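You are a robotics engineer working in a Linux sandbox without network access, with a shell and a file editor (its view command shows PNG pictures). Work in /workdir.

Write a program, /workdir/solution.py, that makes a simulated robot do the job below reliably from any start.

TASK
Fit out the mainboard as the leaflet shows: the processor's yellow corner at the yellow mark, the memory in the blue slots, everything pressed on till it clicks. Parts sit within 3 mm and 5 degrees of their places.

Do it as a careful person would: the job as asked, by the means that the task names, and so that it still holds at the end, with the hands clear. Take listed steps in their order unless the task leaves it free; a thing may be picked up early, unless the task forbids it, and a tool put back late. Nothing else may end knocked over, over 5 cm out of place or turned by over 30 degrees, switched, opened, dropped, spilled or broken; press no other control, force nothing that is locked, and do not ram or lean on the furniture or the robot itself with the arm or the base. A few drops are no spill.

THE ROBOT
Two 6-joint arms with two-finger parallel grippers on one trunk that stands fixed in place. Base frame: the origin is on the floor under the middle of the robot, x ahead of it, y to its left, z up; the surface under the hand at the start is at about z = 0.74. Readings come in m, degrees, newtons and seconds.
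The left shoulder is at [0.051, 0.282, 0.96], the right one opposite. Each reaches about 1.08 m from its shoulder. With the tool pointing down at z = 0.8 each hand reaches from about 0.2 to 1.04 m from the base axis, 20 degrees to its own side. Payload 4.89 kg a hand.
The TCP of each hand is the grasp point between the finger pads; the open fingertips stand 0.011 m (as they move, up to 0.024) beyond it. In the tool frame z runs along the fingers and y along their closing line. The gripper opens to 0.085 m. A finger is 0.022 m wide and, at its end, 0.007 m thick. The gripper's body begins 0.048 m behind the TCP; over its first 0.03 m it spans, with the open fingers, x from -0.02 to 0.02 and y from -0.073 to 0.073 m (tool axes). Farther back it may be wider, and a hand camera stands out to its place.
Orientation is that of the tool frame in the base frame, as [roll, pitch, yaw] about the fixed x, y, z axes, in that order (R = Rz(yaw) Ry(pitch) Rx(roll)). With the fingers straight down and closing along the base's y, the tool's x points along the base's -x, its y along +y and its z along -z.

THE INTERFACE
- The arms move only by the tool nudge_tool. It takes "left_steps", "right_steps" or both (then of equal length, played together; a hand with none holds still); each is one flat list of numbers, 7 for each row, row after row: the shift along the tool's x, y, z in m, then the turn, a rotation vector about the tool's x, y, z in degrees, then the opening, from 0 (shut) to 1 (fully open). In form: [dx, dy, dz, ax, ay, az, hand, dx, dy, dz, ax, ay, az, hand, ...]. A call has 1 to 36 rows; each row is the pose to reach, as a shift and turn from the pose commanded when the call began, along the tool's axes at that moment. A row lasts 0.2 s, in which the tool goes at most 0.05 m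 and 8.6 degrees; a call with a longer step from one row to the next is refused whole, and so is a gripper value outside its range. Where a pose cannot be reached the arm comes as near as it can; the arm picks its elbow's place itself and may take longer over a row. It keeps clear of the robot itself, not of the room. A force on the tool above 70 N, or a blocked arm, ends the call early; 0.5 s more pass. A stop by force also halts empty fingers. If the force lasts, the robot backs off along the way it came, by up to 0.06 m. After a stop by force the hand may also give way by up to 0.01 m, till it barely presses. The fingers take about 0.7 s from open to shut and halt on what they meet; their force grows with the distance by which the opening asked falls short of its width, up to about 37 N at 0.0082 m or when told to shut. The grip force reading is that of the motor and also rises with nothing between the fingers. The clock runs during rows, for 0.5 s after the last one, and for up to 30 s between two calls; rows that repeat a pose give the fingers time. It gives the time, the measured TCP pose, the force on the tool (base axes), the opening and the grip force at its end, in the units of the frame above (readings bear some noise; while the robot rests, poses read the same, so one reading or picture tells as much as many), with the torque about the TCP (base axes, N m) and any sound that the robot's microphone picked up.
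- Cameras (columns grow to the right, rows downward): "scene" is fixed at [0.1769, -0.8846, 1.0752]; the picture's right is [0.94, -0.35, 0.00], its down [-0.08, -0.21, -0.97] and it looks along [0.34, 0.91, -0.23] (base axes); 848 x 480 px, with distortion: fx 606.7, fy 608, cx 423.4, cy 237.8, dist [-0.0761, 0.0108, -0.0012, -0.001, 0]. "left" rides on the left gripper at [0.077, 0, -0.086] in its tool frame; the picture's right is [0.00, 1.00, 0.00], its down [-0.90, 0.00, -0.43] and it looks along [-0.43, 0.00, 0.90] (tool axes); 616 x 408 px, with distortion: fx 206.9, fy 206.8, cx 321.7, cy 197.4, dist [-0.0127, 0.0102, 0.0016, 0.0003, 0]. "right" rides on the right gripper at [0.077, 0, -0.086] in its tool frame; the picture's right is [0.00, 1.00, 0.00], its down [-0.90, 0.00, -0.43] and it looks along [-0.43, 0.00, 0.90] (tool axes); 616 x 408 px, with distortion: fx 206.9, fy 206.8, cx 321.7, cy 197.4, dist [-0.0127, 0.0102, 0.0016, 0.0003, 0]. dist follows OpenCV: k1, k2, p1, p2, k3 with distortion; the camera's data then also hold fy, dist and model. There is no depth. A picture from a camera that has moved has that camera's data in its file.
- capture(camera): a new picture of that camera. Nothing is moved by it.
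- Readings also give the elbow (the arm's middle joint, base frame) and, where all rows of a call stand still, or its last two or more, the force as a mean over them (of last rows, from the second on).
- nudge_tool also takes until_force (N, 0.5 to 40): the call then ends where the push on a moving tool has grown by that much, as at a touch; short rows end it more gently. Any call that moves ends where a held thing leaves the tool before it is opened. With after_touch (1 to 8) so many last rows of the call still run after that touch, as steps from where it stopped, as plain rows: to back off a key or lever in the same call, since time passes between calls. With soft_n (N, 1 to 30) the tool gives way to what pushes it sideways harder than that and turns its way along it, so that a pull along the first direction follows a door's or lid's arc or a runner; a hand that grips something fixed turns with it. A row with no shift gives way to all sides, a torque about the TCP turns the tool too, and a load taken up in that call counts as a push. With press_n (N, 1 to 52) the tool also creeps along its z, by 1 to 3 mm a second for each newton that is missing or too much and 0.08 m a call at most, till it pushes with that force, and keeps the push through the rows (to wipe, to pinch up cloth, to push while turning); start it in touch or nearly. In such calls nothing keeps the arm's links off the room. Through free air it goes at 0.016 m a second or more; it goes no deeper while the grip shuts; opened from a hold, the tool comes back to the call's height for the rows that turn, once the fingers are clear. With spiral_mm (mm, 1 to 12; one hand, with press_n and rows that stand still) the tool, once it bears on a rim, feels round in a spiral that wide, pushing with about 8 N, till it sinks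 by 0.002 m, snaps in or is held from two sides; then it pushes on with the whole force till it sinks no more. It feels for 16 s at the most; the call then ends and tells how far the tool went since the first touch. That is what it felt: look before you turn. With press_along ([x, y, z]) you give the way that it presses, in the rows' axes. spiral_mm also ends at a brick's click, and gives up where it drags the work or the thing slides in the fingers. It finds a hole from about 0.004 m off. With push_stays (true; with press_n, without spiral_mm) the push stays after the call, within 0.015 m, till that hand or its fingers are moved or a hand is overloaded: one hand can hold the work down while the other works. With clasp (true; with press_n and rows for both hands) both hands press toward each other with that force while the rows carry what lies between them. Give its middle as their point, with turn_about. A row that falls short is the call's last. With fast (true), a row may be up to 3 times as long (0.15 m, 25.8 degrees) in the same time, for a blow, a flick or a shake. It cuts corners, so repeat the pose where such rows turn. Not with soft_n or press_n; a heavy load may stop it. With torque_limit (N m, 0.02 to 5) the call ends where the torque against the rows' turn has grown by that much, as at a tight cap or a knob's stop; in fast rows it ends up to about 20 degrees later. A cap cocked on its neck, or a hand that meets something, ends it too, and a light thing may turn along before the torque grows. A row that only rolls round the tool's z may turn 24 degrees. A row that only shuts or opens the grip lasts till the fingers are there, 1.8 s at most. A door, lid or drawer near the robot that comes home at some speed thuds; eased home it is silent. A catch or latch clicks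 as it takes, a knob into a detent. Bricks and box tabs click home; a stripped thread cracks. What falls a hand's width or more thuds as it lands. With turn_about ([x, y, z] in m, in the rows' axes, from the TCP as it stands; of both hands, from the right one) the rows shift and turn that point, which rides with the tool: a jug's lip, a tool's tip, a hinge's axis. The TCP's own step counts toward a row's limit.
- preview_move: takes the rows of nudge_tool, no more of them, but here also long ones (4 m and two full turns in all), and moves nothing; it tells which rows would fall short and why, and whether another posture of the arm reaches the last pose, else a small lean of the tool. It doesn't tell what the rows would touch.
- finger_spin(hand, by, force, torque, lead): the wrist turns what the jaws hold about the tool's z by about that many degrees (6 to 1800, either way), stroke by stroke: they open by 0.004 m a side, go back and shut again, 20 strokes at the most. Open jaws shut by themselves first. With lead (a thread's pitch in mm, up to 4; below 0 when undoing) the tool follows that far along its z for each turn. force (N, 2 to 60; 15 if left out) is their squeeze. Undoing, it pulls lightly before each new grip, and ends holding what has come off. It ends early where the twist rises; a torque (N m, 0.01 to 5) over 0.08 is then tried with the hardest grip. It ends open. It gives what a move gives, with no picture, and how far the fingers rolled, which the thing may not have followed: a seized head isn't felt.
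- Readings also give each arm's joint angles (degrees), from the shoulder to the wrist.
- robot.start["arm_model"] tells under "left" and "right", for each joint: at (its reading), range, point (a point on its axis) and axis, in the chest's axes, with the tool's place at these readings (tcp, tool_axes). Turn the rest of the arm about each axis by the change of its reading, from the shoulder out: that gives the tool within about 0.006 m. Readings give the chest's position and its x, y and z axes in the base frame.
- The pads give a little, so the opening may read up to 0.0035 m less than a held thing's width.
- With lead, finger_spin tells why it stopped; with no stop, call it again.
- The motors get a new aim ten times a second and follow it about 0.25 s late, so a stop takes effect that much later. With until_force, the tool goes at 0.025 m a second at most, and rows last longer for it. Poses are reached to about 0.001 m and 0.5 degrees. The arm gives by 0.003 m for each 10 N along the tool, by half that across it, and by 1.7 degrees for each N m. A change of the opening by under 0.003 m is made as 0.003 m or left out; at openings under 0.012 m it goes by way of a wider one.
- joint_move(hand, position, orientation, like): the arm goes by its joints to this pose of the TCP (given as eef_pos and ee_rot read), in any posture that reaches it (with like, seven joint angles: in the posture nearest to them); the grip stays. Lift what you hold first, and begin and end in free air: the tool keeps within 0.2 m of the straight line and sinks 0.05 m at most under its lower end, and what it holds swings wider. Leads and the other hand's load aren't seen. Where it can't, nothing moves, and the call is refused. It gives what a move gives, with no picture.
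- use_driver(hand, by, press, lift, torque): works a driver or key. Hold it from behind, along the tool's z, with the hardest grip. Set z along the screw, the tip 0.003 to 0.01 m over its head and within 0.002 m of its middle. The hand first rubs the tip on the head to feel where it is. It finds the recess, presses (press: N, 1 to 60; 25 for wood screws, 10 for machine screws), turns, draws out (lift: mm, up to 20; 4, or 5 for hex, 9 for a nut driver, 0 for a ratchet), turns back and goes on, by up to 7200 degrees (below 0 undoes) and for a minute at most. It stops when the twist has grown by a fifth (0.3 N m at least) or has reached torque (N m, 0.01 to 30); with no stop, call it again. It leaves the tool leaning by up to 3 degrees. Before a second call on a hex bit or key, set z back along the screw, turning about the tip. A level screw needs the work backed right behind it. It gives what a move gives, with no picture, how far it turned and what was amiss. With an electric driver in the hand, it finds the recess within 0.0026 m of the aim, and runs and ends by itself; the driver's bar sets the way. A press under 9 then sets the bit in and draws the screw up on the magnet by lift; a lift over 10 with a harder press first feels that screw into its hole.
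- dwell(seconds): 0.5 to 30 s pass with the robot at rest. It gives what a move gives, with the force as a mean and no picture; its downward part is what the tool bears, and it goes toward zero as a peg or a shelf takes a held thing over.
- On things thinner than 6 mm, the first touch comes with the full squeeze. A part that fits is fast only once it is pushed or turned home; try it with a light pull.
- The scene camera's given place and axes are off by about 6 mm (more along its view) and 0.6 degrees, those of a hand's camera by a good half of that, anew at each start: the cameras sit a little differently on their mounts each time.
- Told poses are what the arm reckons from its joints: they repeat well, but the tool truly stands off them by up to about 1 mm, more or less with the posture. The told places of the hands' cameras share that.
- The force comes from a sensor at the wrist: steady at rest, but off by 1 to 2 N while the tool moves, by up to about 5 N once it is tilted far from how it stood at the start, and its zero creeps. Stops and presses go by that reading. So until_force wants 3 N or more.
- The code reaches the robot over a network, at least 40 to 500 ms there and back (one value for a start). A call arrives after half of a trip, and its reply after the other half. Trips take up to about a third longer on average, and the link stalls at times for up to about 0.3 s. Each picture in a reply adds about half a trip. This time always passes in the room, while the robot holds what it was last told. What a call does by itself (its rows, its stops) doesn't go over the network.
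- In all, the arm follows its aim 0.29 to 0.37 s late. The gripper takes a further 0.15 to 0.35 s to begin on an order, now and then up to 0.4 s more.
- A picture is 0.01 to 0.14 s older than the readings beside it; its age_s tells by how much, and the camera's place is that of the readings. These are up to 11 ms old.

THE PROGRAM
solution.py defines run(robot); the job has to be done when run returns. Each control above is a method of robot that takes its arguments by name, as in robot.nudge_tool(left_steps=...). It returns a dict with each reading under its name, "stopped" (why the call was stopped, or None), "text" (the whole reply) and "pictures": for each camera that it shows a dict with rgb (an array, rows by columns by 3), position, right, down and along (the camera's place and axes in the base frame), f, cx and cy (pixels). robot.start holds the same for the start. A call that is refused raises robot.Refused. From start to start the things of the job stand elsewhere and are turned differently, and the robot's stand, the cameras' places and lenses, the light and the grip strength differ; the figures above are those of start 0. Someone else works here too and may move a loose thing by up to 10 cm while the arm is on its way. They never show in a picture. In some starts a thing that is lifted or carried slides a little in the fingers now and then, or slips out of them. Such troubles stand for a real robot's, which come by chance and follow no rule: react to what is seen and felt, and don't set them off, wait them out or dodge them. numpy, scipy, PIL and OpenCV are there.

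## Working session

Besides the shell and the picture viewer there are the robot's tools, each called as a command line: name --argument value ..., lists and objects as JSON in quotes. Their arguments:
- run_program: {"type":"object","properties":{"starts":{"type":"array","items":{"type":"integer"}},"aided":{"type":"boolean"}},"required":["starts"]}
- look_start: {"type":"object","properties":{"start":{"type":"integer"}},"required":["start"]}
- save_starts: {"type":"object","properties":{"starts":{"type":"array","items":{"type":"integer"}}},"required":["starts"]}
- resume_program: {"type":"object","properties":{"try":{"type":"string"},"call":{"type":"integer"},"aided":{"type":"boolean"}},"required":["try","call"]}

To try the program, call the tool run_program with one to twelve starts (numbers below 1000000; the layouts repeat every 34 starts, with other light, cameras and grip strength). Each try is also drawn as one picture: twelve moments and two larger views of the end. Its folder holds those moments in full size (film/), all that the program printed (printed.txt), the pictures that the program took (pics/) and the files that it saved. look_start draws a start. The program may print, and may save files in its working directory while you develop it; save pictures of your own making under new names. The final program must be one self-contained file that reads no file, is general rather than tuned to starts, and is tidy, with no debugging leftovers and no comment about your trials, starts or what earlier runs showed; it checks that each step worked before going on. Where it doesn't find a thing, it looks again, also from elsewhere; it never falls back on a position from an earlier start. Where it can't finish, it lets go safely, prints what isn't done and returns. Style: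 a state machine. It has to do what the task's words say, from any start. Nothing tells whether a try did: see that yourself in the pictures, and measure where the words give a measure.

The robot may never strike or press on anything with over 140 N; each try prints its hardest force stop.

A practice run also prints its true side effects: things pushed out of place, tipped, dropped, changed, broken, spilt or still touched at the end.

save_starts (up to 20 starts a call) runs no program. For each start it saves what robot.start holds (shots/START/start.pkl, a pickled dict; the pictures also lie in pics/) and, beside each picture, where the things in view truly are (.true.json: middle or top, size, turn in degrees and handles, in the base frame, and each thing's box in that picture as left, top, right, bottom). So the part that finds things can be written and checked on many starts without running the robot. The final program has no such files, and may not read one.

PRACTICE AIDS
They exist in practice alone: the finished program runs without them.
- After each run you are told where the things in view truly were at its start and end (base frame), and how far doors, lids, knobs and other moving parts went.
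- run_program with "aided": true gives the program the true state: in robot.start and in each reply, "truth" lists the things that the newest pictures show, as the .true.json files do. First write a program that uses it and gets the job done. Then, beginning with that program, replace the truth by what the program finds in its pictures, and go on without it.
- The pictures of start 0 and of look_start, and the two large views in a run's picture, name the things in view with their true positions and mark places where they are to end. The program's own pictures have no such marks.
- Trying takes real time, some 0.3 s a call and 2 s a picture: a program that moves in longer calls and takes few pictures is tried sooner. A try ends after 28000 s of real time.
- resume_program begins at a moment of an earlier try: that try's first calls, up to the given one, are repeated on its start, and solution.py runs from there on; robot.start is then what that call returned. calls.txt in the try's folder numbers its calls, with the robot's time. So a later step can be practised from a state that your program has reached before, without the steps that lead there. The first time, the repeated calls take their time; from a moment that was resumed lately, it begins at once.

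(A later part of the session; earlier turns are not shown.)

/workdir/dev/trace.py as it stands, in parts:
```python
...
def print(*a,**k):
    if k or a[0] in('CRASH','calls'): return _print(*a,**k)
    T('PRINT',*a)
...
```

```bash
cd /workdir/dev/src; cat a_geometry.py
```

```text
"""Fits out a mainboard with two arms, part by part in the leaflet's order.

Every part is found by fitting a solid model of it to the hand cameras' pictures.  One hand
picks it up, both cameras measure how it sits in the fingers, and the hand sets it on its
seat and presses it home.  Lengths are in mm, angles in degrees, poses are 4 x 4 matrices.
"""
from collections import namedtuple
from copy import copy
from dataclasses import dataclass
from enum import Enum, auto
from functools import cached_property, lru_cache
from itertools import product
from operator import attrgetter

import cv2
import numpy as np
from numpy.linalg import inv, norm
from scipy.optimize import least_squares
from scipy.spatial import ConvexHull, cKDTree
from scipy.spatial.transform import Rotation

X, Y, Z = range(3)


# ------------------------------------------------------------------------------------ poses

def shift(x=0.0, y=0.0, z=0.0):
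    pose = np.eye(4)
    pose[:3, 3] = x, y, z
    return pose


def turn(axes, degrees):
    pose = np.eye(4)
    pose[:3, :3] = Rotation.from_euler(axes, degrees, degrees=True).as_matrix()
    return pose


def carry(pose, points):
    """Maps points from a pose's own frame into its parent's; takes stacks of poses too."""
    return points @ np.swapaxes(pose[..., :3, :3], -1, -2) + pose[..., None, :3, 3]


def spot(pose, point=(0, 0, 0)):
    return pose[..., :3, :3] @ np.asarray(point, float) + pose[..., :3, 3]


def stepped(pose, step, pivot=(0, 0, 0)):
    """Shifts a pose by step[:3] and turns it by step[3:] (radians) about a point of its own."""
    step = np.asarray(step, float)
    spin = Rotation.from_rotvec(step[..., 3:].reshape(-1, 3)).as_matrix()
    moved = np.broadcast_to(pose, step.shape[:-1] + (4, 4)).copy()
    moved[..., :3, :3] = spin.reshape(step.shape[:-1] + (3, 3)) @ pose[..., :3, :3]
    moved[..., :3, 3] += step[..., :3] + spot(pose, pivot) - spot(moved, pivot)
    return moved


def step_between(start, end, pivot=(0, 0, 0)):
    spin = Rotation.from_matrix(end[:3, :3] @ start[:3, :3].T).as_rotvec()
    return np.r_[spot(end, pivot) - spot(start, pivot), spin]


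def apart(start, end, pivot=(0, 0, 0)):
    """Distance and angle between two poses."""
    step = step_between(start, end, pivot)
    return norm(step[:3]), np.degrees(norm(step[3:]))


def unit(vectors):
    return vectors / (norm(vectors, axis=-1, keepdims=True) + 1e-12)


def tilt_of(pose):
    return np.degrees(np.arccos(np.clip(pose[..., Z, Z], -1, 1)))


def yaw_of(pose):
    return np.degrees(np.arctan2(pose[..., Y, X] - pose[..., X, Y],
                                 pose[..., X, X] + pose[..., Y, Y]))


def levelled(pose):
    return shift(*spot(pose)) @ turn('z', yaw_of(pose))


# ---------------------------------------------------------------------------------- colours

TABLE_GREY = 150.0
ANY = (0, 360)
# Ranges of hue, saturation and brightness (the table has 1) in a white-balanced picture.
TONES = {
    'green': ((105, 170), (0.24, 1), (0.12, 1.3)),
    'blue': ((200, 238), (0.36, 1), (0.15, 1.7)),
    'red': ((-20, 15), (0.33, 1), (0.20, 1.7)),
    'gold': ((30, 60), (0.45, 1), (0.15, 1.7)),
    'purple': ((245, 290), (0.30, 1), (0.35, 1.7)),
    'black': (ANY, (0, 0.28), (0, 0.54)),
    'dark': (ANY, (0, 0.55), (0, 0.65)),
    'grey': (ANY, (0, 0.22), (0.22, 0.85)),
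    'white': (ANY, (0, 0.20), (0.80, 2)),
    'light': (ANY, (0, 0.28), (0.62, 2)),
    'metal': (ANY, (0, 0.28), (0.30, 2)),
    'plain': (ANY, (0, 0.30), (0, 2)),
    'other': (ANY, (0, 1), (0, 2)),
}
TONE = {name: index for index, name in enumerate(TONES)}


@lru_cache(None)
def tone_table():
    """How well each of 64 x 64 x 64 colours fits each tone, from 0 to 1."""
    levels = (np.arange(64, dtype=np.float32) * 4 + 2) / np.float32(TABLE_GREY)
    colours = np.stack(np.meshgrid(levels, levels, levels, indexing='ij'), -1)
    hue, saturation, value = cv2.cvtColor(colours.reshape(1, -1, 3), cv2.COLOR_RGB2HSV)[0].T
    saturation = saturation * value / np.maximum(value, 0.3)

    def within(x, limits, softness):
        return np.clip(1 - np.maximum(limits[0] - x, x - limits[1]) / softness, 0, 1)

    rows = []
    for hues, saturations, values in TONES.values():
        middle = np.mean(hues)
        rows.append(within((hue - middle + 180) % 360 + middle - 180, hues, 15)
                    * within(saturation, saturations, 0.18) * within(value, values, 0.15))
    return np.array(rows, np.float32)


def likeness(colours, tones):
    cell = np.clip(colours, 0, 255).astype(np.int32) >> 2
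    return tone_table()[tones, cell[..., 0] << 12 | cell[..., 1] << 6 | cell[..., 2]]


# ----------------------------------------------------------------------------------- solids

Prism = namedtuple('Prism', 'corners tone')
Outline = namedtuple('Outline', 'points across inner outer')


def prism(section, extent, tone='other', axis=Z):
    """A convex section, given in the two axes that follow `axis`, drawn out along it."""
    corners = [(u, v, level) for level in extent for u, v in section]
    return Prism(np.roll(np.array(corners, float), axis + 1, axis=1), TONE[tone])


def box(x, y, z, tone='other'):
    """Each extent is a pair of limits, or half a width about zero."""
    (x0, x1), (y0, y1), z = ((-e, e) if np.isscalar(e) else e for e in (x, y, z))
    return prism([(x0, y0), (x1, y0), (x1, y1), (x0, y1)], z, tone)


def about(middle, half):
    return middle - half, middle + half


def drum(radius, z, tone='other', x=0.0, y=0.0, sides=20):
    angles = np.linspace(0, 2 * np.pi, sides, endpoint=False)
    return prism(np.c_[x + radius * np.cos(angles), y + radius * np.sin(angles)], z, tone)


class Shape:
    """A union of convex prisms that can be tested against rays and against other shapes."""

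    def __init__(self, *prisms):
        self.prisms = prisms
        self.corners = np.vstack([p.corners for p in prisms])
        self.middle = (self.corners.min(0) + self.corners.max(0)) / 2
        self.radius = norm(self.corners - self.middle, axis=1).max()
        planes = [self._planes(p.corners) for p in prisms]
        self.normals = np.vstack([normals for normals, _ in planes])
        self.offsets = np.concatenate([offsets for _, offsets in planes])
        self.first_plane = np.cumsum([0] + [len(offsets) for _, offsets in planes[:-1]])
        self.first_corner = np.cumsum([0] + [len(p.corners) for p in prisms[:-1]])
        self.tones = np.array([p.tone for p in prisms])

    @staticmethod
    def _planes(corners):
        """Outward normals and offsets of a prism's sides, then of its two ends."""
        low, high = np.split(corners, 2)
        along = high[0] - low[0]
        normals = unit(np.vstack([np.cross(np.roll(low, -1, 0) - low, along), -along, along]))
        anchors = np.vstack([low, low[0], high[0]])
        normals *= np.sign(np.sum(normals * (anchors - corners.mean(0)), 1))[:, None]
        return normals, np.sum(normals * anchors, 1)

    def cast(self, eye, targets):
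        """Distance to the first hit (inf for none) and its tone, for rays through targets."""
        slope = (unit(targets - eye) @ self.normals.T + 1e-9).astype(np.float32)
        crossing = (self.offsets - eye @ self.normals.T).astype(np.float32) / slope
        enter = np.maximum.reduceat(np.where(slope < 0, crossing, -np.inf), self.first_plane, 1)
        leave = np.minimum.reduceat(np.where(slope > 0, crossing, np.inf), self.first_plane, 1)
        enter[(enter > leave) | (enter < 0)] = np.inf
        distance = enter.min(1)
        return distance, np.where(distance < np.inf, self.tones[enter.argmin(1)], TONE['other'])

    def heights_over(self, other, pose):
        """How far each prism of another shape, posed in this one's frame, stays off each of ours."""
        height = carry(pose, other.corners) @ self.normals.T - self.offsets
        lowest = np.minimum.reduceat(height, other.first_corner, 0)
        return np.maximum.reduceat(lowest, self.first_plane, 1)

    @cached_property
    def wrapping(self):
        """A box that holds the shape loosely."""
        return Shape(box(*zip(self.corners.min(0) - 3.5, self.corners.max(0) + 3.5)))

    @cached_property
    def facets(self):
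        """The outward normals of the shape's hull, and each facet's distance from the middle."""
        planes = ConvexHull(self.corners - self.middle).equations
        return planes[:, :3], -planes[:, 3]

    @cached_property
    def edges(self):
        """Evenly spread points on all edges: point, tangent and the two adjoining normals."""
        spacing, rows = max(0.9, self.radius / 25), []
        for part, first in zip(self.prisms, self.first_plane):
            n = len(part.corners) // 2
            for i in range(n):
                j = (i + 1) % n
                for a, b, face in ((i, j, n), (n + i, n + j, n + 1), (j, n + j, j)):
                    start, run = part.corners[a], part.corners[b] - part.corners[a]
                    count = int(norm(run) / spacing + 0.6)
                    rows += [(start + run * (k + 0.5) / count, run, self.normals[first + i],
                              self.normals[first + face]) for k in range(count)]
        return np.array(rows).transpose(1, 0, 2)

    def outline(self, eye, gap):
        """The edge points at which an eye sees the shape end or change its tone."""
        points, tangents, first, second = self.edges
        sight = points - eye
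        rim = np.sum(sight * first, 1) * np.sum(sight * second, 1) < 0
        points, sight = points[rim], sight[rim]
        across = unit(np.cross(sight, tangents[rim]))
        across *= np.sign(np.sum(across * (first + second)[rim], 1))[:, None]
        probes = np.vstack([points + way * across for way in (0.02, -gap, gap)])
        distance, tones = (values.reshape(3, -1) for values in self.cast(eye, probes))
        keep = (distance[0] > norm(sight, axis=1) - 0.5) & (tones[1] != tones[2])
        keep &= tones[1] != TONE['other']
        return Outline(points[keep], across[keep], tones[1, keep], tones[2, keep])

    def surface(self, eye, count=24):
        """Points spread over what an eye sees of the shape, and their tones."""
        axes = np.linalg.svd((self.middle - eye)[None])[2][1:]
        flat = (self.corners - self.middle) @ axes.T
        axes = np.linalg.svd(flat, full_matrices=False)[2] @ axes
        extent = np.abs((self.corners - self.middle) @ axes.T).max(0)
        spread = np.arange(count ** 2)[:, None] * [0.7548777, 0.5698403] % 1 * 2 - 1
        targets = self.middle + (spread * extent) @ axes
        distance, tones = self.cast(eye, targets)
        hit = distance < np.inf
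        return eye + unit(targets - eye)[hit] * distance[hit, None], tones[hit]

    @cached_property
    def aspects(self):
        """Directions all around, and for each a fixed number of outline and surface points."""
        height = np.linspace(-0.99, 0.99, 80)
        angle, ring = np.arange(80) * 2.39996, np.sqrt(1 - height ** 2)
        directions = np.c_[ring * np.cos(angle), ring * np.sin(angle), height]

        def thinned(values):
            return values[np.linspace(0, len(values) - 1, 48).astype(int)]

        rows = []
        for eye in self.middle + directions * (200 + 2 * self.radius):
            rows.append([thinned(v) for v in (*self.outline(eye, 0.8), *self.surface(eye, 16))])
        return directions, [np.array(column) for column in zip(*rows)]


@dataclass(eq=False)
class Body:
    """A shape at a pose."""

    shape: Shape
    pose: np.ndarray

    @cached_property
    def bounds(self):
        corners = carry(self.pose, self.shape.corners)
        return corners.min(0), corners.max(0)

    @cached_property
    def back(self):
        return inv(self.pose)


def ground(points, bodies):
    """The heights at which plumb lines from some points first meet any of some bodies."""
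    drops = np.full(len(points), np.inf)
    for body in bodies:
        over = np.all((points > body.bounds[0])[:, :2] & (points < body.bounds[1])[:, :2], 1)
        if over.any():
            starts = carry(body.back, points[over])
            drops[over] = np.minimum(drops[over], body.shape.cast(starts, starts - body.back[:3, Z])[0])
    return points[:, Z] - drops


def fall_height(shape, pose, bodies):
    """How far a shape is above what lies under it."""
    points = carry(pose, np.vstack([shape.edges[0], shape.middle]))
    points[-1, Z] = points[:, Z].min()
    return np.min(points[:, Z] - ground(points + [0, 0, 4], bodies))


def bedded(shape, pose, bodies):
    """The nearest pose in which a shape stands upright or lies on a face, on ground if that is close."""
    normals, heights = shape.facets
    face = normals[np.argmin(np.where(normals @ pose[Z, :3] < -0.94, heights, np.inf))]
    if tilt_of(pose) < 20:
        face = 0, 0, -1
    for _ in range(3):
        pose = stepped(pose, [0, 0, 0, *np.cross(pose[:3, :3] @ face, (0, 0, -1))], shape.middle)
    drop = fall_height(shape, pose, bodies)
    return shift(z=-drop) @ pose if abs(drop) < 2.6 else pose


def clearance(body, others, enough):
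    """A lower bound on the gap between a body and some others; below zero where they overlap."""
    low, high = body.bounds
    for other in others:
        if np.maximum(other.bounds[0] - high, low - other.bounds[1]).max() < enough:
            gaps = np.maximum(other.shape.heights_over(body.shape, other.back @ body.pose),
                              body.shape.heights_over(other.shape, body.back @ other.pose).T)
            enough = min(enough, gaps.min())
    return enough


def hidden(eye, points, blockers):
    """Which of the points some body hides from the eye."""
    result = np.zeros(len(points), bool)
    if len(points):
        ranges = norm(points - eye, axis=1)
        low, high = np.minimum(points.min(0), eye), np.maximum(points.max(0), eye)
        for body in blockers:
            if np.maximum(body.bounds[0] - high, low - body.bounds[1]).max() < 0:
                distance, _ = body.shape.cast(spot(body.back, eye), carry(body.back, points))
                result |= distance < ranges - 3
    return result
```

```bash
cd /workdir/dev/src; cat d_hand.py f_bench.py; cd ..; cat quick.py trace.py sab.py harness.py
```

```text
# ------------------------------------------------------------------------------------ hands

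# A hand's frame is the tool frame turned so that z points up and x ahead with the fingers down.
UPRIGHT = turn('y', 180)
SPAN = 85.0


class Setback(Exception):
    """A step did not go as planned."""


def fingertip(opening):
    """How far the fingertips stand beyond the TCP."""
    return np.sqrt(57.5 ** 2 - (opening / 2 - 5.5) ** 2) - 33.7


def gripper(opening):
    """The shape of a hand with its camera and wrist."""
    return gripper_shape(round(2 * float(np.clip(opening, 0, SPAN))) / 2)


@lru_cache(None)
def gripper_shape(opening):
    inner, tip = opening / 2, -fingertip(opening)
    elbow = (62 + 0.07 * opening, 64 + 0.28 * opening)
    sections = [
        (11, [(inner, tip), (inner + 7, tip), (inner + 7, tip + 38), (inner, tip + 38)]),
        (8, [(inner + 6, tip + 4), (inner + 9, tip + 4), (inner + 15, tip + 25),
             (inner + 15, tip + 40), (inner + 6, tip + 40)]),
        (15, [(inner + 1, tip + 38), (inner + 16, tip + 37), (inner + 32, tip + 47), elbow,
              (elbow[0] - 8, elbow[1] + 12), (8, 80)])]
    fingers = [prism([(side * y, z) for y, z in section], (-half, half), axis=X)
               for half, section in sections for side in (1, -1)]
    return Shape(*fingers, box(20, 28, (48, 80)), drum(42, (66, 150), sides=8),
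                 drum(58, (150, 300), sides=8), box((-105, 54), 20, (80, 128)))


class Hand:
    """One arm with its gripper and camera."""

    ARM_LENGTH, WRIST_OFFSET, WRIST_LINK, TOOL_LENGTH = 817.0, 134.0, 100.0, 242.0
    GIVE = 0.7    # at most so many mm for each newton

    def __init__(self, robot, side):
        self.robot, self.side = robot, side
        self.outward = 1 if side == 'left' else -1
        base = np.add(robot.start['arm_model'][side]['point'][0], robot.start['chest position'])
        self.shoulder = base * 1000
        self.frame = np.eye(4)    # takes this arm's readings into the frame shared by both arms
        self.mount = np.eye(4)    # how the camera sits off its given place
        self.other = self.load = None
        self.table_colours, self.clicks = [], 0
        self.read(robot.start)
        self.opening = min(self.width, SPAN)

    def read(self, reply):
        position = np.multiply(reply[self.side + '_eef_pos'], 1000)
        self.reading = shift(*position) @ turn('xyz', reply[self.side + '_ee_rot']) @ UPRIGHT
        self.width = reply[self.side + '_grip_width'] * 1000
        self.force = np.array(reply[self.side + '_contact_force'])
        self.stopped = reply['stopped']

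    def listen(self, reply):
        self.clicks += any(line.startswith('heard') and ('snap' in line or 'click' in line)
                           for line in reply['text'].splitlines())

    @property
    def pose(self):
        return self.frame @ self.reading

    @property
    def body(self):
        return Body(gripper(self.width), self.pose)

    def reaches(self, pose):
        """Whether the arm can take a pose without stretching out or twisting to its limit."""
        wrist = spot(pose, (0, 0, self.TOOL_LENGTH)) - self.shoulder
        radius = np.hypot(wrist[X], wrist[Y])
        if radius < 1.5 * self.WRIST_OFFSET or abs(yaw_of(pose)) > 140:
            return False
        heading = np.arctan2(wrist[Y], wrist[X]) + self.outward * np.arcsin(self.WRIST_OFFSET / radius)
        lateral = np.array([-np.sin(heading), np.cos(heading), 0])
        link = unit(np.cross(lateral, pose[:3, Z]))
        stretch = norm(wrist - lateral * (wrist @ lateral) - self.WRIST_LINK * link)
        return (130 < stretch < self.ARM_LENGTH - 8 and link @ pose[:3, X] > -0.95
                and abs(lateral @ pose[:3, Z]) < 0.95)

    def play(self, poses, **limits):
        """Passes through poses, a row each, reckoned from where the hand stands."""
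        tool, rows = inv(self.pose @ UPRIGHT), []
        for pose in poses:
            step = step_between(np.eye(4), tool @ pose @ UPRIGHT)
            rows += [*step[:3] / 1000, *np.degrees(step[3:]), self.opening / SPAN]
        reply = self.robot.nudge_tool(**{self.side + '_steps': list(map(float, rows))}, **limits)
        self.listen(reply)
        for hand in (self, self.other):
            hand.read(reply)
        load = self.load or self.other.load
        if load and load.holder.width < 0.5:
            load.hand_to(None)
            raise Setback('it slipped out of the fingers')
        if load and 'left the tool' in str(self.stopped):
            load.holder.grip(0)
            raise Setback('it is slipping')

    def move(self, target, pace=40.0):
        """Moves smoothly along a straight line through free air."""
        start = self.pose
        distance, angle = apart(start, target)
        angle = max(angle, abs(yaw_of(target) - yaw_of(start)))
        cruise = int(np.ceil(max(distance / pace, angle / 7, 1)))
        if cruise > 22:
            self.move(blend(start, target, 0.5), pace)
            return self.move(target, pace)
        speeds = np.convolve(np.ones(cruise), np.ones(3 if distance > 8 or angle > 4 else 1))
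        self.play([blend(start, target, share) for share in speeds.cumsum() / speeds.sum()] + [target])
        distance, angle = apart(self.pose, target)
        if self.stopped or distance > 6 or angle > 3:
            raise Setback(self.stopped or 'the arm fell short of its aim')

    def settle(self, target):
        """Goes to a target close by, as exactly as the joints allow."""
        for _ in range(3):
            miss = step_between(self.pose, target)
            if norm(miss[:2]) < 0.45 and abs(miss[Z]) < 1 and np.degrees(norm(miss[3:])) < 0.35:
                break
            self.move(target)

    def feel(self, depth, force, way=(0, 0, -1), slow=24.0):
        """Moves by up to `depth`, the last of it slowly, and tells whether it met something."""
        start, way, brisk = self.pose, np.array(way), max(depth - slow, 0)
        depths = np.r_[np.linspace(0, brisk, int(np.ceil(brisk / 15)) + 1)[1:],
                       np.linspace(brisk, depth, int(np.ceil((depth - brisk) / 1.5)) + 1)[1:], depth]
        self.play([shift(*way * d) @ start for d in depths], until_force=force)
        if self.stopped:
            return True
        flex = depth - way @ (spot(self.pose) - spot(start))
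        bearing = flex > 2 and way @ self.force < -4
        if bearing:
            self.play([shift(*-way * flex) @ self.pose] * 2)
        return bearing

    def press(self, level, forces):
        """Presses down to a level, with one force after another, and tells whether it clicked."""
        clicks = self.clicks
        for force in forces:
            self.feel(max(spot(self.pose)[Z] - level + self.GIVE * force, 3), force, slow=36)
            if self.clicks > clicks or spot(self.pose)[Z] < level - 4:
                break
        return self.clicks > clicks

    def draw(self, height, force):
        """Draws the load upward, gently at first, and tells whether it came free."""
        start = self.pose
        self.play([shift(z=z) @ start for z in (*range(1, 9), height / 2, height, height)],
                  until_force=force)
        return not self.stopped

    def rub(self, offset, radius=0.0, depth=2.5):
        """Slides what lies under the fingertips by an offset and then in a ring, touching lightly."""
        start = shift(z=-depth) @ self.pose
        end = shift(*offset) @ start
        line = [blend(start, end, share) for share in np.linspace(0, 1, 12)]
        ring = [shift(radius * np.cos(angle), radius * np.sin(angle)) @ end
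                for angle in np.linspace(0, 3 * np.pi, 18 if radius else 0)]
        self.play([start, *line, *ring, end, end, shift(z=depth + 1) @ end], until_force=16)

    def grip(self, opening):
        self.opening = float(np.clip(opening, 0, SPAN))
        self.play([self.pose] * 2)

    def look(self):
        reply = self.robot.capture(camera=self.side)
        self.listen(reply)
        picture = reply['pictures'][self.side]
        self.table_colours.append(table_colour(picture['rgb']))
        gains = TABLE_GREY / np.median(self.table_colours, 0)
        pose = self.frame @ camera_pose(picture) @ self.mount
        return View(picture, pose, gains, [self.body, self.other.body])


def blend(start, end, share):
    """A hand pose between two others; the yaw never passes through the back."""
    yaws = np.array([yaw_of(start), yaw_of(end)])
    leans = [step_between(turn('z', yaw), pose) for yaw, pose in zip(yaws, (start, end))]
    weights = np.array([1 - share, share])
    return stepped(turn('z', weights @ yaws), weights @ leans)


def table_colour(rgb):
    """The commonest light colour in the half of a picture that looks down at the table."""
    colours = np.asarray(rgb, float)[:len(rgb) // 2:4, ::4].reshape(-1, 3)
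    colours = colours[colours.min(1) >= np.percentile(colours.min(1), 65)]
    colour = np.median(colours, 0)
    for _ in range(4):
        distance = norm(colours - colour, axis=1)
        colour = np.median(colours[distance <= np.median(distance)], 0)
    return np.maximum(colour, 1)


# -------------------------------------------------------------------------------- the bench

TABLE = Shape(box(2000, 2000, (-50, 0), 'plain'))


@dataclass(eq=False)
class Part:
    """One part; its place is told in the frame of the hand that holds it, if any does."""

    kind: Kind
    place: np.ndarray
    holder: Hand = None
    seated: bool = False

    @property
    def pose(self):
        return self.holder.pose @ self.place if self.holder else self.place

    @pose.setter
    def pose(self, pose):
        self.place = inv(self.holder.pose) @ pose if self.holder else pose

    @property
    def body(self):
        return Body(self.kind.shape, self.pose)

    @property
    def middle(self):
        return spot(self.pose, self.kind.shape.middle)

    def hand_to(self, hand):
        pose = self.pose
        if self.holder:
            self.holder.load = None
        if hand:
            hand.load = self
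        self.holder, self.pose = hand, pose


class Bench:
    """What is known of the things on the table, and safe ways for the hands among them."""

    def __init__(self, robot):
        self.hands = left, right = Hand(robot, 'left'), Hand(robot, 'right')
        left.other, right.other = right, left
        self.table, self.board = 740.0, None
        self.fixtures, self.parts = [], []

    def things(self, without=None):
        parts = [part.body for part in self.parts if part is not without]
        return [Body(TABLE, shift(z=self.table)), *self.fixtures, *parts]

    @property
    def extent(self):
        """Two corners of a stretch that is surely table, since the board and the racks stand on it."""
        corners = np.vstack([body.bounds for body in self.fixtures if body.shape is not LEAFLET])
        return corners.min(0)[:2], corners.max(0)[:2]

    def nearer_hand(self, point):
        return min(self.hands, key=lambda hand: norm(hand.shoulder - point))

    def is_free(self, hand, start, end, margin):
        """Whether a hand can go straight from one pose to another, and keep a margin with its load."""
        others = [*self.things(hand.load), hand.other.body]
        if norm((spot(end) - spot(start))[:2]) > 150:
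            # Long ways keep above what may have been moved or has not been found yet.
            others.append(Body(TABLE, shift(z=self.table + (45 if self.parts else 100))))
        distance, angle = apart(start, end)
        for share in np.linspace(1, 0, int(np.ceil(distance / 15 + angle / 8)) + 1):
            pose = blend(start, end, share)
            moving = [Body(gripper(max(hand.width, hand.opening)), pose)]
            if hand.load:
                moving.append(Body(hand.load.kind.shape, pose @ hand.load.place))
            if ((share and not hand.reaches(pose))
                    or any(clearance(body, others, margin) < margin for body in moving)):
                return False
        return True

    def way(self, hand, target):
        """The lowest free way to a pose: straight, or up, across and down again."""
        start = hand.pose
        low = min(spot(start)[Z], spot(target)[Z])
        bends = sorted(product(range(0, 300, 20), (0, 80, 160)), key=sum)
        for margin, (lift, detour) in product((20, 8, 1), bends):
            up, over = (shift(z=max(low + lift - spot(pose)[Z], 0)) @ pose for pose in (start, target))
            way = [up, shift(-detour) @ blend(up, over, 0.5), over] if detour else [up, over]
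            if (all(self.is_free(hand, pose, pose, margin) for pose in way[1:])
                    and all(self.is_free(hand, *leg, margin) for leg in zip(way, way[1:]))
                    and self.is_free(hand, over, target, -3)):
                return [*way, target]
        raise Setback('no free way leads there')

    def travel(self, hand, target):
        for pose in self.way(hand, target):
            if max(apart(hand.pose, pose)) > 2:
                hand.move(pose, 25 if hand.load else 40)

    def viewpoint(self, hand, wish):
        """The free pose within a hand's reach that comes nearest to the one wished for."""
        for up, back in sorted(product(range(0, 200, 20), range(0, 360, 20)), key=sum):
            pose = shift(-back, 0, up) @ wish
            if self.is_free(hand, shift(z=90) @ pose, pose, 22):
                return pose
        raise Setback('the camera cannot get there')

    def rest(self, hand):
        """Takes a hand out of the way, to its own side."""
        pose = shift(420, hand.outward * 480, self.table + 260)
        if apart(hand.pose, pose)[0] > 10:
            self.travel(hand, pose)


def _quick(J):
    bench=J.bench
    for r,p in zip(RACKS,[(-150,-234),(20,-336),(60,256),(-115,255)]):
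        pose=bench.board@shift(*p,-19.6);bench.fixtures.append(Body(r.shape,pose));bench.parts+=[Part(k,pose@shift(*q)) for k,q in r.stock]
    bench.fixtures.append(Body(LEAFLET,bench.board@shift(225,-30,-19.6)))
    if LOOSE:
        views=J.overview()
        for k in (PROCESSOR_SINK,FAN,SQUARE_SINK,NARROW_SINK,NARROW_SINK): J.discover(k,views)
    return State.CHOOSE
Job.survey=_quick;LOOSE=True
import traceback
_F=open('trace.txt','w');JOB=[None]
def T(*a):
    r=BENCH[0].hands[0].robot;print('%4d %6.0f'%(r.n,r.last['time']),*a,file=_F,flush=True)
def B(p):
    b=BENCH[0].board;p=inv(b)@p if b is not None else p
    return '[%.1f %.1f %.1f y%.1f t%.1f]'%(*spot(p),yaw_of(p),tilt_of(p))
def _desc(s):
    if s is None or s.pose is None: return '-'
    at=s.pose@s.grasp.hold;return '%s(w%.1f o%.0f y%.0f t%.0f c%.1f+%.1f)'%(s.hand.side[0],s.grasp.width,s.opening,yaw_of(at),tilt_of(at),s.cost,s.grasp.cost)
def _truth(J):
    if not J.part: return ''
    r=BENCH[0].hands[0].robot;L=[t for t in r.last.get('truth') or [] if J.part.kind.name in t['name']]
    if not L: return ''
    t=min(L,key=lambda t:norm(np.array(t['centre'])*1e3-J.part.middle))
    return 'truth-mine %s yaw %.1f tilt %.1f'%(np.array(t['centre'])*1e3-J.part.middle,t['yaw']+90,t['tilt'])
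def _wrap_state(name):
    f=getattr(Job,name)
    def g(J):
        JOB[0]=J;TAG[0]=name;c=_t.process_time();T('==',name,J.part.kind.name if J.part else '')
        try: return f(J)
        except Exception as e:
            T('!!',repr(e),'' if isinstance(e,Setback) else traceback.format_exc(),[B(h.pose) for h in J.bench.hands]);raise
        finally:
            if name!='choose': T('   end cpu %.1f'%(_t.process_time()-c),B(J.part.pose) if J.part else '',_truth(J))
    setattr(Job,name,g)
for _s in State:
    if _s is not State.DONE: _wrap_state(_s.name.lower())
def _wrap(owner,name,say):
    f=getattr(owner,name) if owner else globals()[name]
    def g(*a,**k):
        r=f(*a,**k);s=say(r,*a,**k)
        if s: T('  ',name,s)
        return r
    if owner: setattr(owner,name,g)
    else: globals()[name]=g
import sys as _sys
_wrap(None,'plan_route',lambda r,*a,**k:'NONE' if not r else _desc(r.start)+('=>' if r.final else '->')+_desc(r.goal)+(' taker '+_desc(r.taker) if r.taker else ''))
_wrap(None,'search',lambda r,*a,**k:' '.join('%s q%.2f'%(B(f.pose),f.quality) for f in r[:1]) or 'nothing')
_wrap(None,'refine',lambda r,sh,p,*a,**k:'%s q%.2f moved %.1f %.1f'%(B(r.pose),r.quality,*apart(r.pose,p,sh.middle)) if _sys._getframe(2).f_code.co_name in ('aim','push_home') else '')
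_wrap(None,'calibrate',lambda r,*a,**k:'mount %s board %s'%(step_between(np.eye(4),r[0])*[1,1,1,57.3,57.3,57.3],spot(r[1])))
_wrap(None,'register',lambda r,v,b:'%s'%(spot(r@b)-spot(b)))
_wrap(Hand,'feel',lambda r,h,d,f,*a,**k:'%s %.0f %gN -> %s %s F%s w%.1f clicks %d'%(h.side[0],d,f,r,B(h.pose),h.force,h.width,h.clicks))
_wrap(Hand,'grip',lambda r,h,o:'%s %.1f -> %.1f F%s'%(h.side[0],o,h.width,h.force))
_wrap(None,'fit_in_hand',lambda r,sh,h,p,v:'change %s q%.2f'%(step_between(p,inv(h)@r.pose,sh.middle)*[1,1,1,57.3,57.3,57.3],r.quality))
_wrap(Job,'fit_at',lambda r,J,g,v:'%s q%.2f moved %.1f %.1f'%(B(r.pose),r.quality,*apart(r.pose,g,J.part.kind.shape.middle)))
_wrap(Hand,'draw',lambda r,h,*a,**k:'%s %s w%.1f'%(r,B(h.pose),h.width))
_wrap(Hand,'rub',lambda r,h,*a,**k:'%s %s %s'%(a,B(h.pose),h.stopped))
_wrap(Changes,'weighed',lambda r,c,sh,f:'%.2f'%r.quality if _sys._getframe(2).f_code.co_name=='search' and 'self' in _sys._getframe(2).f_locals else '')
_fin=Job.finish
def _finish(J):
    if J.todo and J.part and SKIP:
        print('SKIP',J.part.kind.name);T('SKIP')
        if J.part.holder:
            try: J.lay_down()
            except Exception: return _fin(J)
        J.part.seated=True;J.todo.pop(0);return State.CHOOSE
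    return _fin(J)
Job.finish=_finish;SKIP=True;Job.PATIENCE=6
_print=print
def print(*a,**k):
    if k or a[0] in('CRASH','calls'): return _print(*a,**k)
    T('PRINT',*a)
def run(robot):
    J=Job(Spy(robot))
    if 'PRE' in globals(): PRE(J)
    try: J.run()
    except Exception as e: print('CRASH',repr(e))
    r=J.bench.hands[0].robot;print('calls',r.n,'time',r.last['time'])
# dev only: lets parts fall on their way, to practise the recoveries
SAB={'done':set(),'count':None};SHARE=0.5
_play=Hand.play
def _splay(h,poses,**k):
    J=JOB[0]
    if h.load and TAG[0]=='insert' and id(h.load) not in SAB['done']:
        if 'rng' not in SAB: SAB['rng']=np.random.default_rng(int(J.bench.board[0,3]*1e4))
        r=SAB['rng'];far=norm((spot(poses[-1])-spot(h.pose))[:2])>30
        if far or r.random()<0.6:
            SAB['done'].add(id(h.load))
            if r.random()<SHARE:
                n=int(r.integers(1,len(poses)*(0.8 if far else 1)+1));rows=[];tool=inv(h.pose@UPRIGHT);P=(list(poses)+[poses[-1]]*3)[:n+3]
                for i,pose in enumerate(P):
                    s=step_between(np.eye(4),tool@pose@UPRIGHT);rows+=[*s[:3]/1000,*np.degrees(s[3:]),0 if i<n-2 else (h.width+3)/SPAN]
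                h.read(h.robot.nudge_tool(**{h.side+'_steps':list(map(float,rows))}));T('   SABOTAGE',B(h.pose))
                return _play(h,[h.pose]*3)
    return _play(h,poses,**k)
Hand.play=_splay
import pickle,time as _t
np.set_printoptions(precision=1,suppress=True,linewidth=200)
LOG=[];TRUTH={};TAG=['']
class Spy:
    def __init__(s,r): s.r=r;s.start=r.start;s.Refused=r.Refused;s.n=0;s.last=r.start
    def __getattr__(s,k):
        f=getattr(s.r,k)
        def g(**a):
            s.n+=1;r=f(**a);s.last={**s.last,**r};return r
        return g
_look=Hand.look
def _l(H):
    v=_look(H);v.i=H.robot.n
    LOG.append(dict(n=H.robot.n,tag=TAG[0],side=H.side,pose=v.pose,hands=[(h.pose,h.width) for h in (H,H.other)],gains=TABLE_GREY/np.median(H.table_colours,0),truth=H.robot.last.get('truth'),board=BENCH[0].board,
        fixtures=[(SHAPES.index(b.shape),b.pose) for b in BENCH[0].fixtures],parts=[(KINDS.index(p.kind),p.pose,bool(p.holder),p.seated) for p in BENCH[0].parts]))
    pickle.dump(LOG,open('log.pkl','wb'));return v
Hand.look=_l
SHAPES=[BOARD,LEAFLET]+[r.shape for r in RACKS]
BENCH=[None];_bi=Bench.__init__
def _b(s,r): _bi(s,r);BENCH[0]=s
Bench.__init__=_b
```

```bash
cd /workdir/dev; cat viz.py; cat rg st.py py
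```

```text
import pickle,glob,json,os
from core import *
np.set_printoptions(precision=2,suppress=True,linewidth=200)
def pic(f):
    p=json.load(open(f[:-4]+'.json'));p['rgb']=cv2.imread(f)[:,:,::-1].copy();return p
class Run:
    def __init__(s,d):
        d=sorted(glob.glob(f'/workdir/runs/{d}'+('' if '_' in d else '*')))[0];s.d=d
        s.log=pickle.load(open(d+'/log.pkl','rb'))
        F=sorted([f for f in glob.glob(d+'/pics/*.png') if int(os.path.basename(f).split('_')[0])>0],key=lambda f:int(os.path.basename(f).split('_')[0]))
        F=F[len(F)-len(s.log):] if len(F)>len(s.log) else F
        s.name=d.split('start')[-1]
        s.e={int(os.path.basename(f).split('_')[0]):(f,l) for f,l in zip(F,s.log)};s.c={};s.ids=list(s.e)
    def __getitem__(s,i):
        if i not in s.c:
            f,l=s.e[i];v=View(pic(f),l['pose'].copy(),l['gains'],[Body(gripper(round(min(w,85))),p) for p,w in l['hands']]);v.l=l;v.i=i;s.c[i]=v
        return s.c[i]
    def tag(s,t,side=None): return [s[i] for i in s.ids if s.e[i][1]['tag']==t and side in(None,s.e[i][1]['side'])]
def runs(p): return [Run(os.path.basename(d)) for d in sorted(glob.glob(f'/workdir/runs/{p}_*'),key=lambda d:int(d.split('start')[-1]))]
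SHAPES=[BOARD,LEAFLET]+[r.shape for r in RACKS]
import time
def draw(v,bodies,at=None,half=None,size=450,col=(255,0,255),raw=False,blockers=()):
    if at is None: c=v.size/2;hx,hy=v.size/2
    else: c=v.project(np.array([at]))[0];hx=hy=half/v.grain(at)
    k=size/2/hx;M=np.array([[k,0,k*(hx-c[0])],[0,k,k*(hy-c[1])]])
    im=cv2.warpAffine(v.rgb,M,(size,int(2*hy*k)),flags=cv2.INTER_CUBIC);im=np.ascontiguousarray((255*np.clip(im/255,0,1)**.75).astype(np.uint8))
    for b in bodies:
        eye=spot(inv(b.pose),v.eye)
        if (b.shape.tones==TONE['other']).all() or raw:
            P,T,A,B=b.shape.edges;s=P-eye;P=P[np.sum(s*A,1)*np.sum(s*B,1)<0]
            P=P[b.shape.cast(eye,P)[0]>norm(P-eye,axis=1)-.5]
        else:
            P=b.shape.outline(eye,0.5).points;P=P[~hidden(v.eye,carry(b.pose,P),[*v.hands,*blockers])]
        P=carry(b.pose,P);P=P[carry(inv(v.pose),P)[:,2]>5]
        for u in v.project(P)@M[:,:2].T+M[:,2]:
            if abs(u).max()<5000: cv2.circle(im,tuple(np.round(u*16).astype(int)),12,col,-1,cv2.LINE_AA,4)
    cv2.putText(im,str(getattr(v,'i','')),(3,14),0,.5,(255,255,0),1)
    return im
def sheet(ims,cols):
    H=max(i.shape[0] for i in ims);W=max(i.shape[1] for i in ims)
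    ims=[cv2.copyMakeBorder(i,0,H-i.shape[0],0,W-i.shape[1],0) for i in ims]
    while len(ims)%cols: ims.append(ims[0]*0)
    cv2.imwrite('/tmp/m.png',np.vstack([np.hstack(ims[i:i+cols]) for i in range(0,len(ims),cols)])[:,:,::-1])
def plane(v,T,u,w,k=6,tick=5):
    """rectified picture of the xy plane of frame T (x right, y up) with ticks"""
    a,b=np.meshgrid(np.arange(u[0],u[1],1/k),np.arange(w[1],w[0],-1/k))
    uv=v.project(carry(T,np.c_[a.ravel(),b.ravel(),a.ravel()*0])).reshape(*a.shape,2).astype(np.float32)
    im=np.ascontiguousarray((255*np.clip(cv2.remap(v.rgb,uv,None,cv2.INTER_CUBIC)/255,0,1)**.7).astype(np.uint8))
    xs=[x for x in range(int(u[0]),int(u[1])) if x%tick==0];ys=[y for y in range(int(w[0]),int(w[1])) if y%tick==0]
    for x in xs:
        for y in ys: cv2.circle(im,(round((x-u[0])*k),round((w[1]-y)*k)),1 if x%(2*tick)==0 and y%(2*tick)==0 else 0,(255,0,255),-1)
        if x%(2*tick)==0: cv2.putText(im,str(x),(int((x-u[0])*k)-8,10),0,.35,(255,255,0),1)
    for y in ys:
        if y%(2*tick)==0: cv2.putText(im,str(y),(0,int((w[1]-y)*k)+4),0,.35,(255,255,0),1)
    return im
if os.path.exists('/tmp/m.png'): os.remove('/tmp/m.png')
NAMES={k.name:k for k in KINDS};NAMES['blue network card']=NETWORK_CARD;NAMES['red video card']=VIDEO_CARD
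def tpose(t):
    k=NAMES[t['name']];P=turn('z',t['yaw']+90);m=k.shape.middle.copy()
    if k is PROCESSOR_SINK: m[2]=18
    return shift(*(np.array(t['centre'])*1e3-spot(P,m)))@P
def truths(vs):
    T=[]
    for v in vs:
        for t in v.l['truth'] or []:
            if t['name'] in NAMES and not any(t['name']==u['name'] and norm(np.subtract(t['centre'],u['centre']))<.008 for u in T): T.append(t)
    return [(NAMES[t['name']],tpose(t),t['tilt']) for t in T]
RPOS=[(-150,-234),(20,-336),(60,256),(-115,255)]
def tboard(R):
    P=[p for k,p,_ in truths([R[i] for i in R.ids[:2]]) if k is VIDEO_CARD]
    c=[t for i in R.ids[:2] for t in R.e[i][1]['truth'] if t['name']=='red video card'][0]['centre']
    return shift(c[0]*1e3+89,c[1]*1e3-262.8,759.6)
def tfix(R):
    b=tboard(R);return [Body(BOARD,b)]+[Body(r.shape,b@shift(*p,-19.6)) for r,p in zip(RACKS,RPOS)]
def err(k,p,q):
    n=max(k.symmetry,k.lookalikes);d=spot(p,k.shape.middle)-spot(q,k.shape.middle)
    return np.r_[d,tilt_of(p),(yaw_of(p)-yaw_of(q)+180/n)%(360/n)-180/n]
def cases(p='010'):
    for R in runs(p):
        if not R.tag('survey'): continue
        fx=tfix(R)+[Body(TABLE,shift(z=740))]
        for n,k in NAMES.items():
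            vs=R.tag(n if 'card' not in n else 'security module')[:3]
            if not vs or n in('network card','video card'): continue
            T=truths(vs[-1:]);aim=spot(vs[-1].l['hands'][0][0]);c=[t for t in T if t[0] is k]
            if not c: continue
            _,P,tilt=min(c,key=lambda t:norm((spot(t[1])-aim)[:2]))
            if tilt>3 or (k is NARROW_SINK and R.name in('14','32')): continue
            yield R,k,P,vs,fx+[Body(kk.shape,p) for kk,p,_ in T if p is not P]
class Fake:
    start=pickle.load(open('../shots/0/start.pkl','rb'))
def bench_of(R):
    B=Bench(Fake);B.board=tboard(R);B.fixtures=tfix(R);L=pickle.load(open(R.d+'/leaf.pkl','rb'));B.fixtures.append(Body(LEAFLET,shift(*spot(L)[:2],740)@turn('z',yaw_of(L))))
    for r,F in zip(RACKS,B.fixtures[1:]): B.parts+=[Part(k,F.pose@shift(*p)) for k,p in r.stock]
    B.parts+=[Part(k,shift(*spot(p)[:2],740)@turn('z',yaw_of(p))) for k,p,_ in truths(R.tag('survey')) if k in(FAN,PROCESSOR_SINK,NARROW_SINK,SQUARE_SINK)]
    for h in B.hands: h.reading=shift(420,h.outward*480,1000)
    return B
def desc(s):
    if s is None or s.pose is None: return '-'
    at=s.pose@s.grasp.hold;return '%s(w%.0f o%.0f y%.0f t%.0f c%.1f+%.1f)'%(s.hand.side[0],s.grasp.width,s.opening,yaw_of(at),tilt_of(at),s.cost,s.grasp.cost)
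def rdesc(r): return 'NONE' if not r else desc(r.start)+('=>' if r.final else '->')+desc(r.goal)+(' taker '+desc(r.taker) if r.taker else '')
def pairs(R,kind=None):
    """measure pairs: (views, kind, believed pose)"""
    I=[i for i in R.ids if R.e[i][1]['tag']=='measure']
    for a,b in zip(I,I[1:]):
        la,lb=R.e[a][1],R.e[b][1]
        if lb['n']!=la['n']+1: continue
        k,p=[(KINDS[k],p) for k,p,h,s in la['parts'] if h][0]
        if kind in(None,k): yield [R[a],R[b]],k,p
def others_of(l,skip):
    return [Body(TABLE,shift(z=spot(l['board'])[Z]-19.6))]+[Body(SHAPES[s],p) for s,p in l['fixtures']]+[Body(KINDS[k].shape,p) for j,(k,p,h,s) in enumerate(l['parts']) if j!=skip]
def located(R):
    """(ids of 3 locate views, aim id, part index, kind, pose as picked)"""
    for n,i in enumerate(R.ids):
        l=R.e[i][1]
        if l['tag']=='pick' and R.e[R.ids[n-1]][1]['tag']=='locate':
            at=spot(l['hands'][0][0],(0,0,-65))
            j=int(np.argmin([norm(spot(p,KINDS[k].shape.middle)-at)+1e3*s for k,p,h,s in l['parts']]))
            yield R.ids[n-3:n],i,j,KINDS[l['parts'][j][0]],l['parts'][j][1]


def job_at(l,j):
    """a Job as it stood at a logged view, with part j in work"""
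    Fake.Refused=KeyError;J=Job(Fake);b=J.bench;b.board=l['board'];b.table=spot(b.board)[Z]-19.6
    b.fixtures=[Body(SHAPES[s],p) for s,p in l['fixtures']];b.parts=[Part(KINDS[k],p.copy(),None,s) for k,p,h,s in l['parts']]
    for h in b.hands: h.reading=shift(420,h.outward*480,1000)
    J.part=b.parts[j];k=J.part.kind;J.seat=b.board@shift(*k.seats[min(sum(p.seated for p in b.parts if p.kind is k),len(k.seats)-1)]);J.source=J.part.pose
    return J
def Bd(J,p): p=inv(J.bench.board)@p;return '[%.1f %.1f %.1f y%.1f t%.1f]'%(*spot(p,J.part.kind.shape.middle),yaw_of(p),tilt_of(p))
def lost(d,a,b,k):
    R=Run(d);S=R.tag('survey')[:12]
    L=[R[i] for i in R.ids if a<R.e[i][1]['n']<=b][-12:]
    l=L[-1].l;first=[R.e[i][1] for i in R.ids if R.e[i][1]['tag']=='locate'][0]
    j=[j for j,(kk,p,h,s) in enumerate(l['parts']) if KINDS[kk] is k and not s and apart(p,first['parts'][j][1])[0]>20][0]
    gone=[Body(KINDS[kk].shape,p0) for n,((kk,p,h,s),(_,p0,_,_)) in enumerate(zip(l['parts'],first['parts'])) if s or n==j]
    come=[Body(KINDS[kk].shape,p) for kk,p,h,s in l['parts'] if s]
    return R,L,l,j,Changes(S,L,752,others_of(l,j),gone,come)
LOST=[('017_start0',927,953,MODULE),('017_start11',183,208,PIN),('017_start13',291,316,PIN),('017_start13',699,725,NARROW_SINK)]
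def upto(R,n,c=3): return [R[i] for i in [i for i in R.ids if R.e[i][1]['n']<=n][-c:]]
def tr_of(V,k,near=None):
    T=[t for v in V[::-1] for t in v.l['truth'] or [] if NAMES.get(t['name']) is k]
    t=T[0] if near is None else min(T,key=lambda t:norm(np.array(t['centre'])*1e3-near))
    return np.array(t['centre'])*1e3,t
def idx(l,k,near=None):
    return min([j for j,(kk,p,h,s) in enumerate(l['parts']) if KINDS[kk] is k and not s],key=lambda j:0 if near is None else norm(spot(l['parts'][j][1])-near))
#!/bin/bash
# rg run_start from to [extra exclude]
awk -v a=$2 -v b=$3 '$1>=a && $1<=b' ../runs/$1/trace.txt | grep -vE "register|PRINT|feel . 45 20|== recover|${4:-XXX}" | sed -E "s/\) \['\[.*/)/" | ./sh
import sys,glob,re
# per part: states passed, force of the click, setbacks
for d in sorted(glob.glob('/workdir/runs/%s*'%sys.argv[1]),key=lambda d:int(d.split('start')[-1])):
    out=[];cur=None;c={}
    for l in open(d+'/trace.txt'):
        m=re.match(r' *(\d+) +\d+ (.*)',l)
        if not m: continue
        n,t=m.groups()
        m=re.match(r'== (\w+) (.*)',t)
        if m:
            if m[1]=='choose': cur=None
            elif m[1]=='finish': pass
            elif m[2]:
                if cur is None: cur=[{'processor':'cpu','processor heat sink':'sink','push pin':'pin','cooler fan':'fan'}.get(m[2],m[2][:3])+n+':'];out.append(cur)
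                cur.append({'locate':'l','pick':'p','insert':'i','push_home':'u','measure':'M','recover':'','set_down':'S','lay_down':'L','hand_over':'H','search':'F','slide_out':'R'}.get(m[1],'?'))
        m=re.search(r'feel (.) \S+ (\S+)N.*clicks (\d+)',t)
        if m and cur:
            if int(m[3])>c.get(m[1],0): cur.append(m[2])
            c[m[1]]=int(m[3])
        if t.startswith('!!'):
            w=[v for k,v in {'slip':'slip','left the':'slip','in sight':'sight','cannot get at':'noget','stands':'stands','closed to':'closed','met some':'met','no longer':'gone','free way':'noway','come free':'stuck','beside':'beside','not meet':'nomeet','fell short':'short','not click':'noclick','not get around':'slid'}.items() if k in t]
            (cur if cur else out).append('('+(w[0] if w else t[3:60])+')')
        if t.startswith('SKIP') and cur: cur.append('SKIP!')
    print(d.split('/')[-1],n,' '.join(s for s in map(''.join,out) if len(sys.argv)>2 or not re.search(r':lpiu?\d*$',s)))
#!/bin/bash
rm -f /tmp/m.png; cd /workdir/dev; python3 build.py; (echo "from viz import *"; cat) > _tmp.py; OMP_NUM_THREADS=1 OPENBLAS_NUM_THREADS=1 python3 _tmp.py "$@"
```

```bash
cd /workdir/dev; ls ../runs | awk -F_ '{print $1}' | uniq -c; python3 st.py 018; for s in 11 15 16 17 18 21; do python3 - <<EOF
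import json,glob
for f in glob.glob('../shots/$s/pics/*.true.json'):
    d=json.load(open(f))
    L=d if isinstance(d,list) else d.get('things',d)
    for t in L:
        if 'coin' in t['name']: print($s,t['centre'],t.get('yaw'),t.get('tilt'),t.get('size'))
EOF
done; cat build.py
```

```text
      1 002
      1 004
      1 005
      1 006
      1 007
      6 008
      1 009
     12 010
      4 011
      1 012
      6 013
      2 014
      1 015
      6 016
      4 017
      6 018
018_start35 687 cpu61:lpi(slip)lpiu sink111:lFpi(slip)lFpiu pin256:lpi(slip)lpi21 fan340:lpi(slip)lpi21 nar405:lpi(slip)lpi21 mem470:lpi(slip)lpR(slid)lpMHMi21 mem555:lpi(slip)lFpR(slid)lpM(noway)M(noway)M(noway)M(noway)M(noway)SKIP!L(noway)L(noway)
018_start49 2047 cpu61:lpi(slip)lFpMiu pin258:lpi(slip)lFpMHMi21 fan362:lpi(slip)lFpi21 nar474:lpi(slip)lFpMHMi28 mem603:lpi(slip)lFpR(slid)lFpR(slid)lpR(slid)lpR(slid)lpR(slid)lFpR(slid)SKIP! mem845:lpi(slip)lFpR(slid)lp(closed)lpMHMi(stands)Mi(stands)Mi(stands)Mi(stands)SKIP!L coi1198:lFp(gone)lp(closed)lp(closed)lp(closed)lp(closed)lp(closed)lpSKIP! net1333:lpi(short)Mi9 vid1362:lpi(slip)lF(sight)lF(sight)lF(sight)lF(sight)lF(sight)lFpR(slid)SKIP!
018_start55 1972 cpu63:lpi(slip)lFpMiu pin186:lpi(slip)lFpMLlpMiu(noclick)lFpMi21 pin379:lpi(slip)lFpMiu22 pin494:lpi(slip)lpi21 pin535:lpi(slip)lFpMi21 fan624:lpi(slip)lFpi21 mem787:lpi(slip)lFpR(slid)lFpR(slid)lFpR(slid)lFpR(slid)lFpR(slid)lFpR(slid)SKIP! mem1137:lpi(slip)lFpR(slid)lpR(slid)lFp(closed)lpR(slid)lpR(slid)lFp(closed)SKIP! mem1362:l(short)lpi21 coi1424:lFp(gone)lFpR(slid)lpR(slid)lpR(slid)lFpR(slid)lFpR(slid)lpR(slid)SKIP! vid1928:lpi(slip)lpi14
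018_start60 2433 cpu61:lpi(slip)lFpMiu pin250:lpi(slip)lFpM(slip)lFpMHMi21 fan439:lp(gone)lFpi(stands)Mi21 squ541:lpi(slip)lpi21 nar580:lp(slip)lp(slip)lp(slip)lpMi(slip)lu22 nar664:lpi(slip)lFpMLlpMSlpi21 mem882:lp(slip)lpMi(slip)lF(sight)lF(sight)lF(sight)lF(sight)lF(sight)SKIP! coi1488:lpi(slip)lFp(met)lFp(met)lFp(met)lFp(met)lFp(met)lFpSKIP! vid2321:lpi(slip)lFpMHMi14
018_start61 1209 sink91:lpi(slip)lpiu pin136:lpi(slip)lFpMi21 pin276:lpi(slip)lFpMLlpM(slip)lFpMi28 squ466:lpi(slip)lpi21 nar534:lF(sight)lFpi(slip)lFpLlpMLlpMHMi21 mem869:lpi(slip)lpi21 mem909:lpi(slip)lpMi21 mem954:lpi(slip)lFpMHMi21 sec1086:lpi(slip)lpi21
018_start66 2084 sink96:lFpi(slip)lFpMiu pin231:lpi(slip)lFpR(slid)lpR(slid)lFpR(slid)lFpR(slid)lFpR(slid)lFpR(slid)SKIP! pin514:lpi(slip)lpi21 pin558:lpi(slip)lFpR(slid)lFpMHMi21 squ765:lpi(slip)lpi(slip)lFpi21 nar888:lF(sight)lF(sight)lF(sight)lF(sight)lF(sight)lF(sight)lF(sight)SKIP! mem1765:lpi(slip)lFpMHMLlFpR(slid)lpR(slid)lpR(slid)lpR(slid)lpR(slid)lpR(slid)SKIP!
11 [0.511, -0.297, 0.751] -97.0 40 [0.02, 0.02, 0.003]
11 [0.511, -0.297, 0.751] -97.0 40 [0.02, 0.02, 0.003]
11 [0.511, -0.297, 0.751] -97.0 40 [0.02, 0.02, 0.003]
15 [0.462, -0.197, 0.751] -100.0 41 [0.02, 0.02, 0.003]
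15 [0.462, -0.197, 0.751] -100.0 41 [0.02, 0.02, 0.003]
15 [0.462, -0.197, 0.751] -100.0 41 [0.02, 0.02, 0.003]
16 [0.353, -0.208, 0.752] -91.0 48 [0.02, 0.02, 0.003]
16 [0.353, -0.208, 0.752] -91.0 48 [0.02, 0.02, 0.003]
16 [0.353, -0.208, 0.752] -91.0 48 [0.02, 0.02, 0.003]
17 [0.437, -0.253, 0.745] -104.0 25 [0.02, 0.02, 0.003]
17 [0.437, -0.253, 0.745] -104.0 25 [0.02, 0.02, 0.003]
17 [0.437, -0.253, 0.745] -104.0 25 [0.02, 0.02, 0.003]
18 [0.553, -0.157, 0.752] -100.0 47 [0.02, 0.02, 0.003]
18 [0.553, -0.157, 0.752] -100.0 47 [0.02, 0.02, 0.003]
18 [0.553, -0.157, 0.752] -100.0 47 [0.02, 0.02, 0.003]
21 [0.402, -0.26, 0.752] -93.0 46 [0.02, 0.02, 0.003]
21 [0.402, -0.26, 0.752] -93.0 46 [0.02, 0.02, 0.003]
21 [0.402, -0.26, 0.752] -93.0 46 [0.02, 0.02, 0.003]
import sys,glob
src=''.join(open(f).read() for f in sorted(glob.glob('/workdir/dev/src/*.py')))
src=src.rstrip()+'\n'
open('/workdir/dev/core.py','w').write(src)
if len(sys.argv)>1:
    extra=''.join('\n\n'+open('/workdir/dev/'+f).read() for f in sys.argv[1:] if f!='final')
    open('/workdir/solution.py','w').write(src+extra)
```

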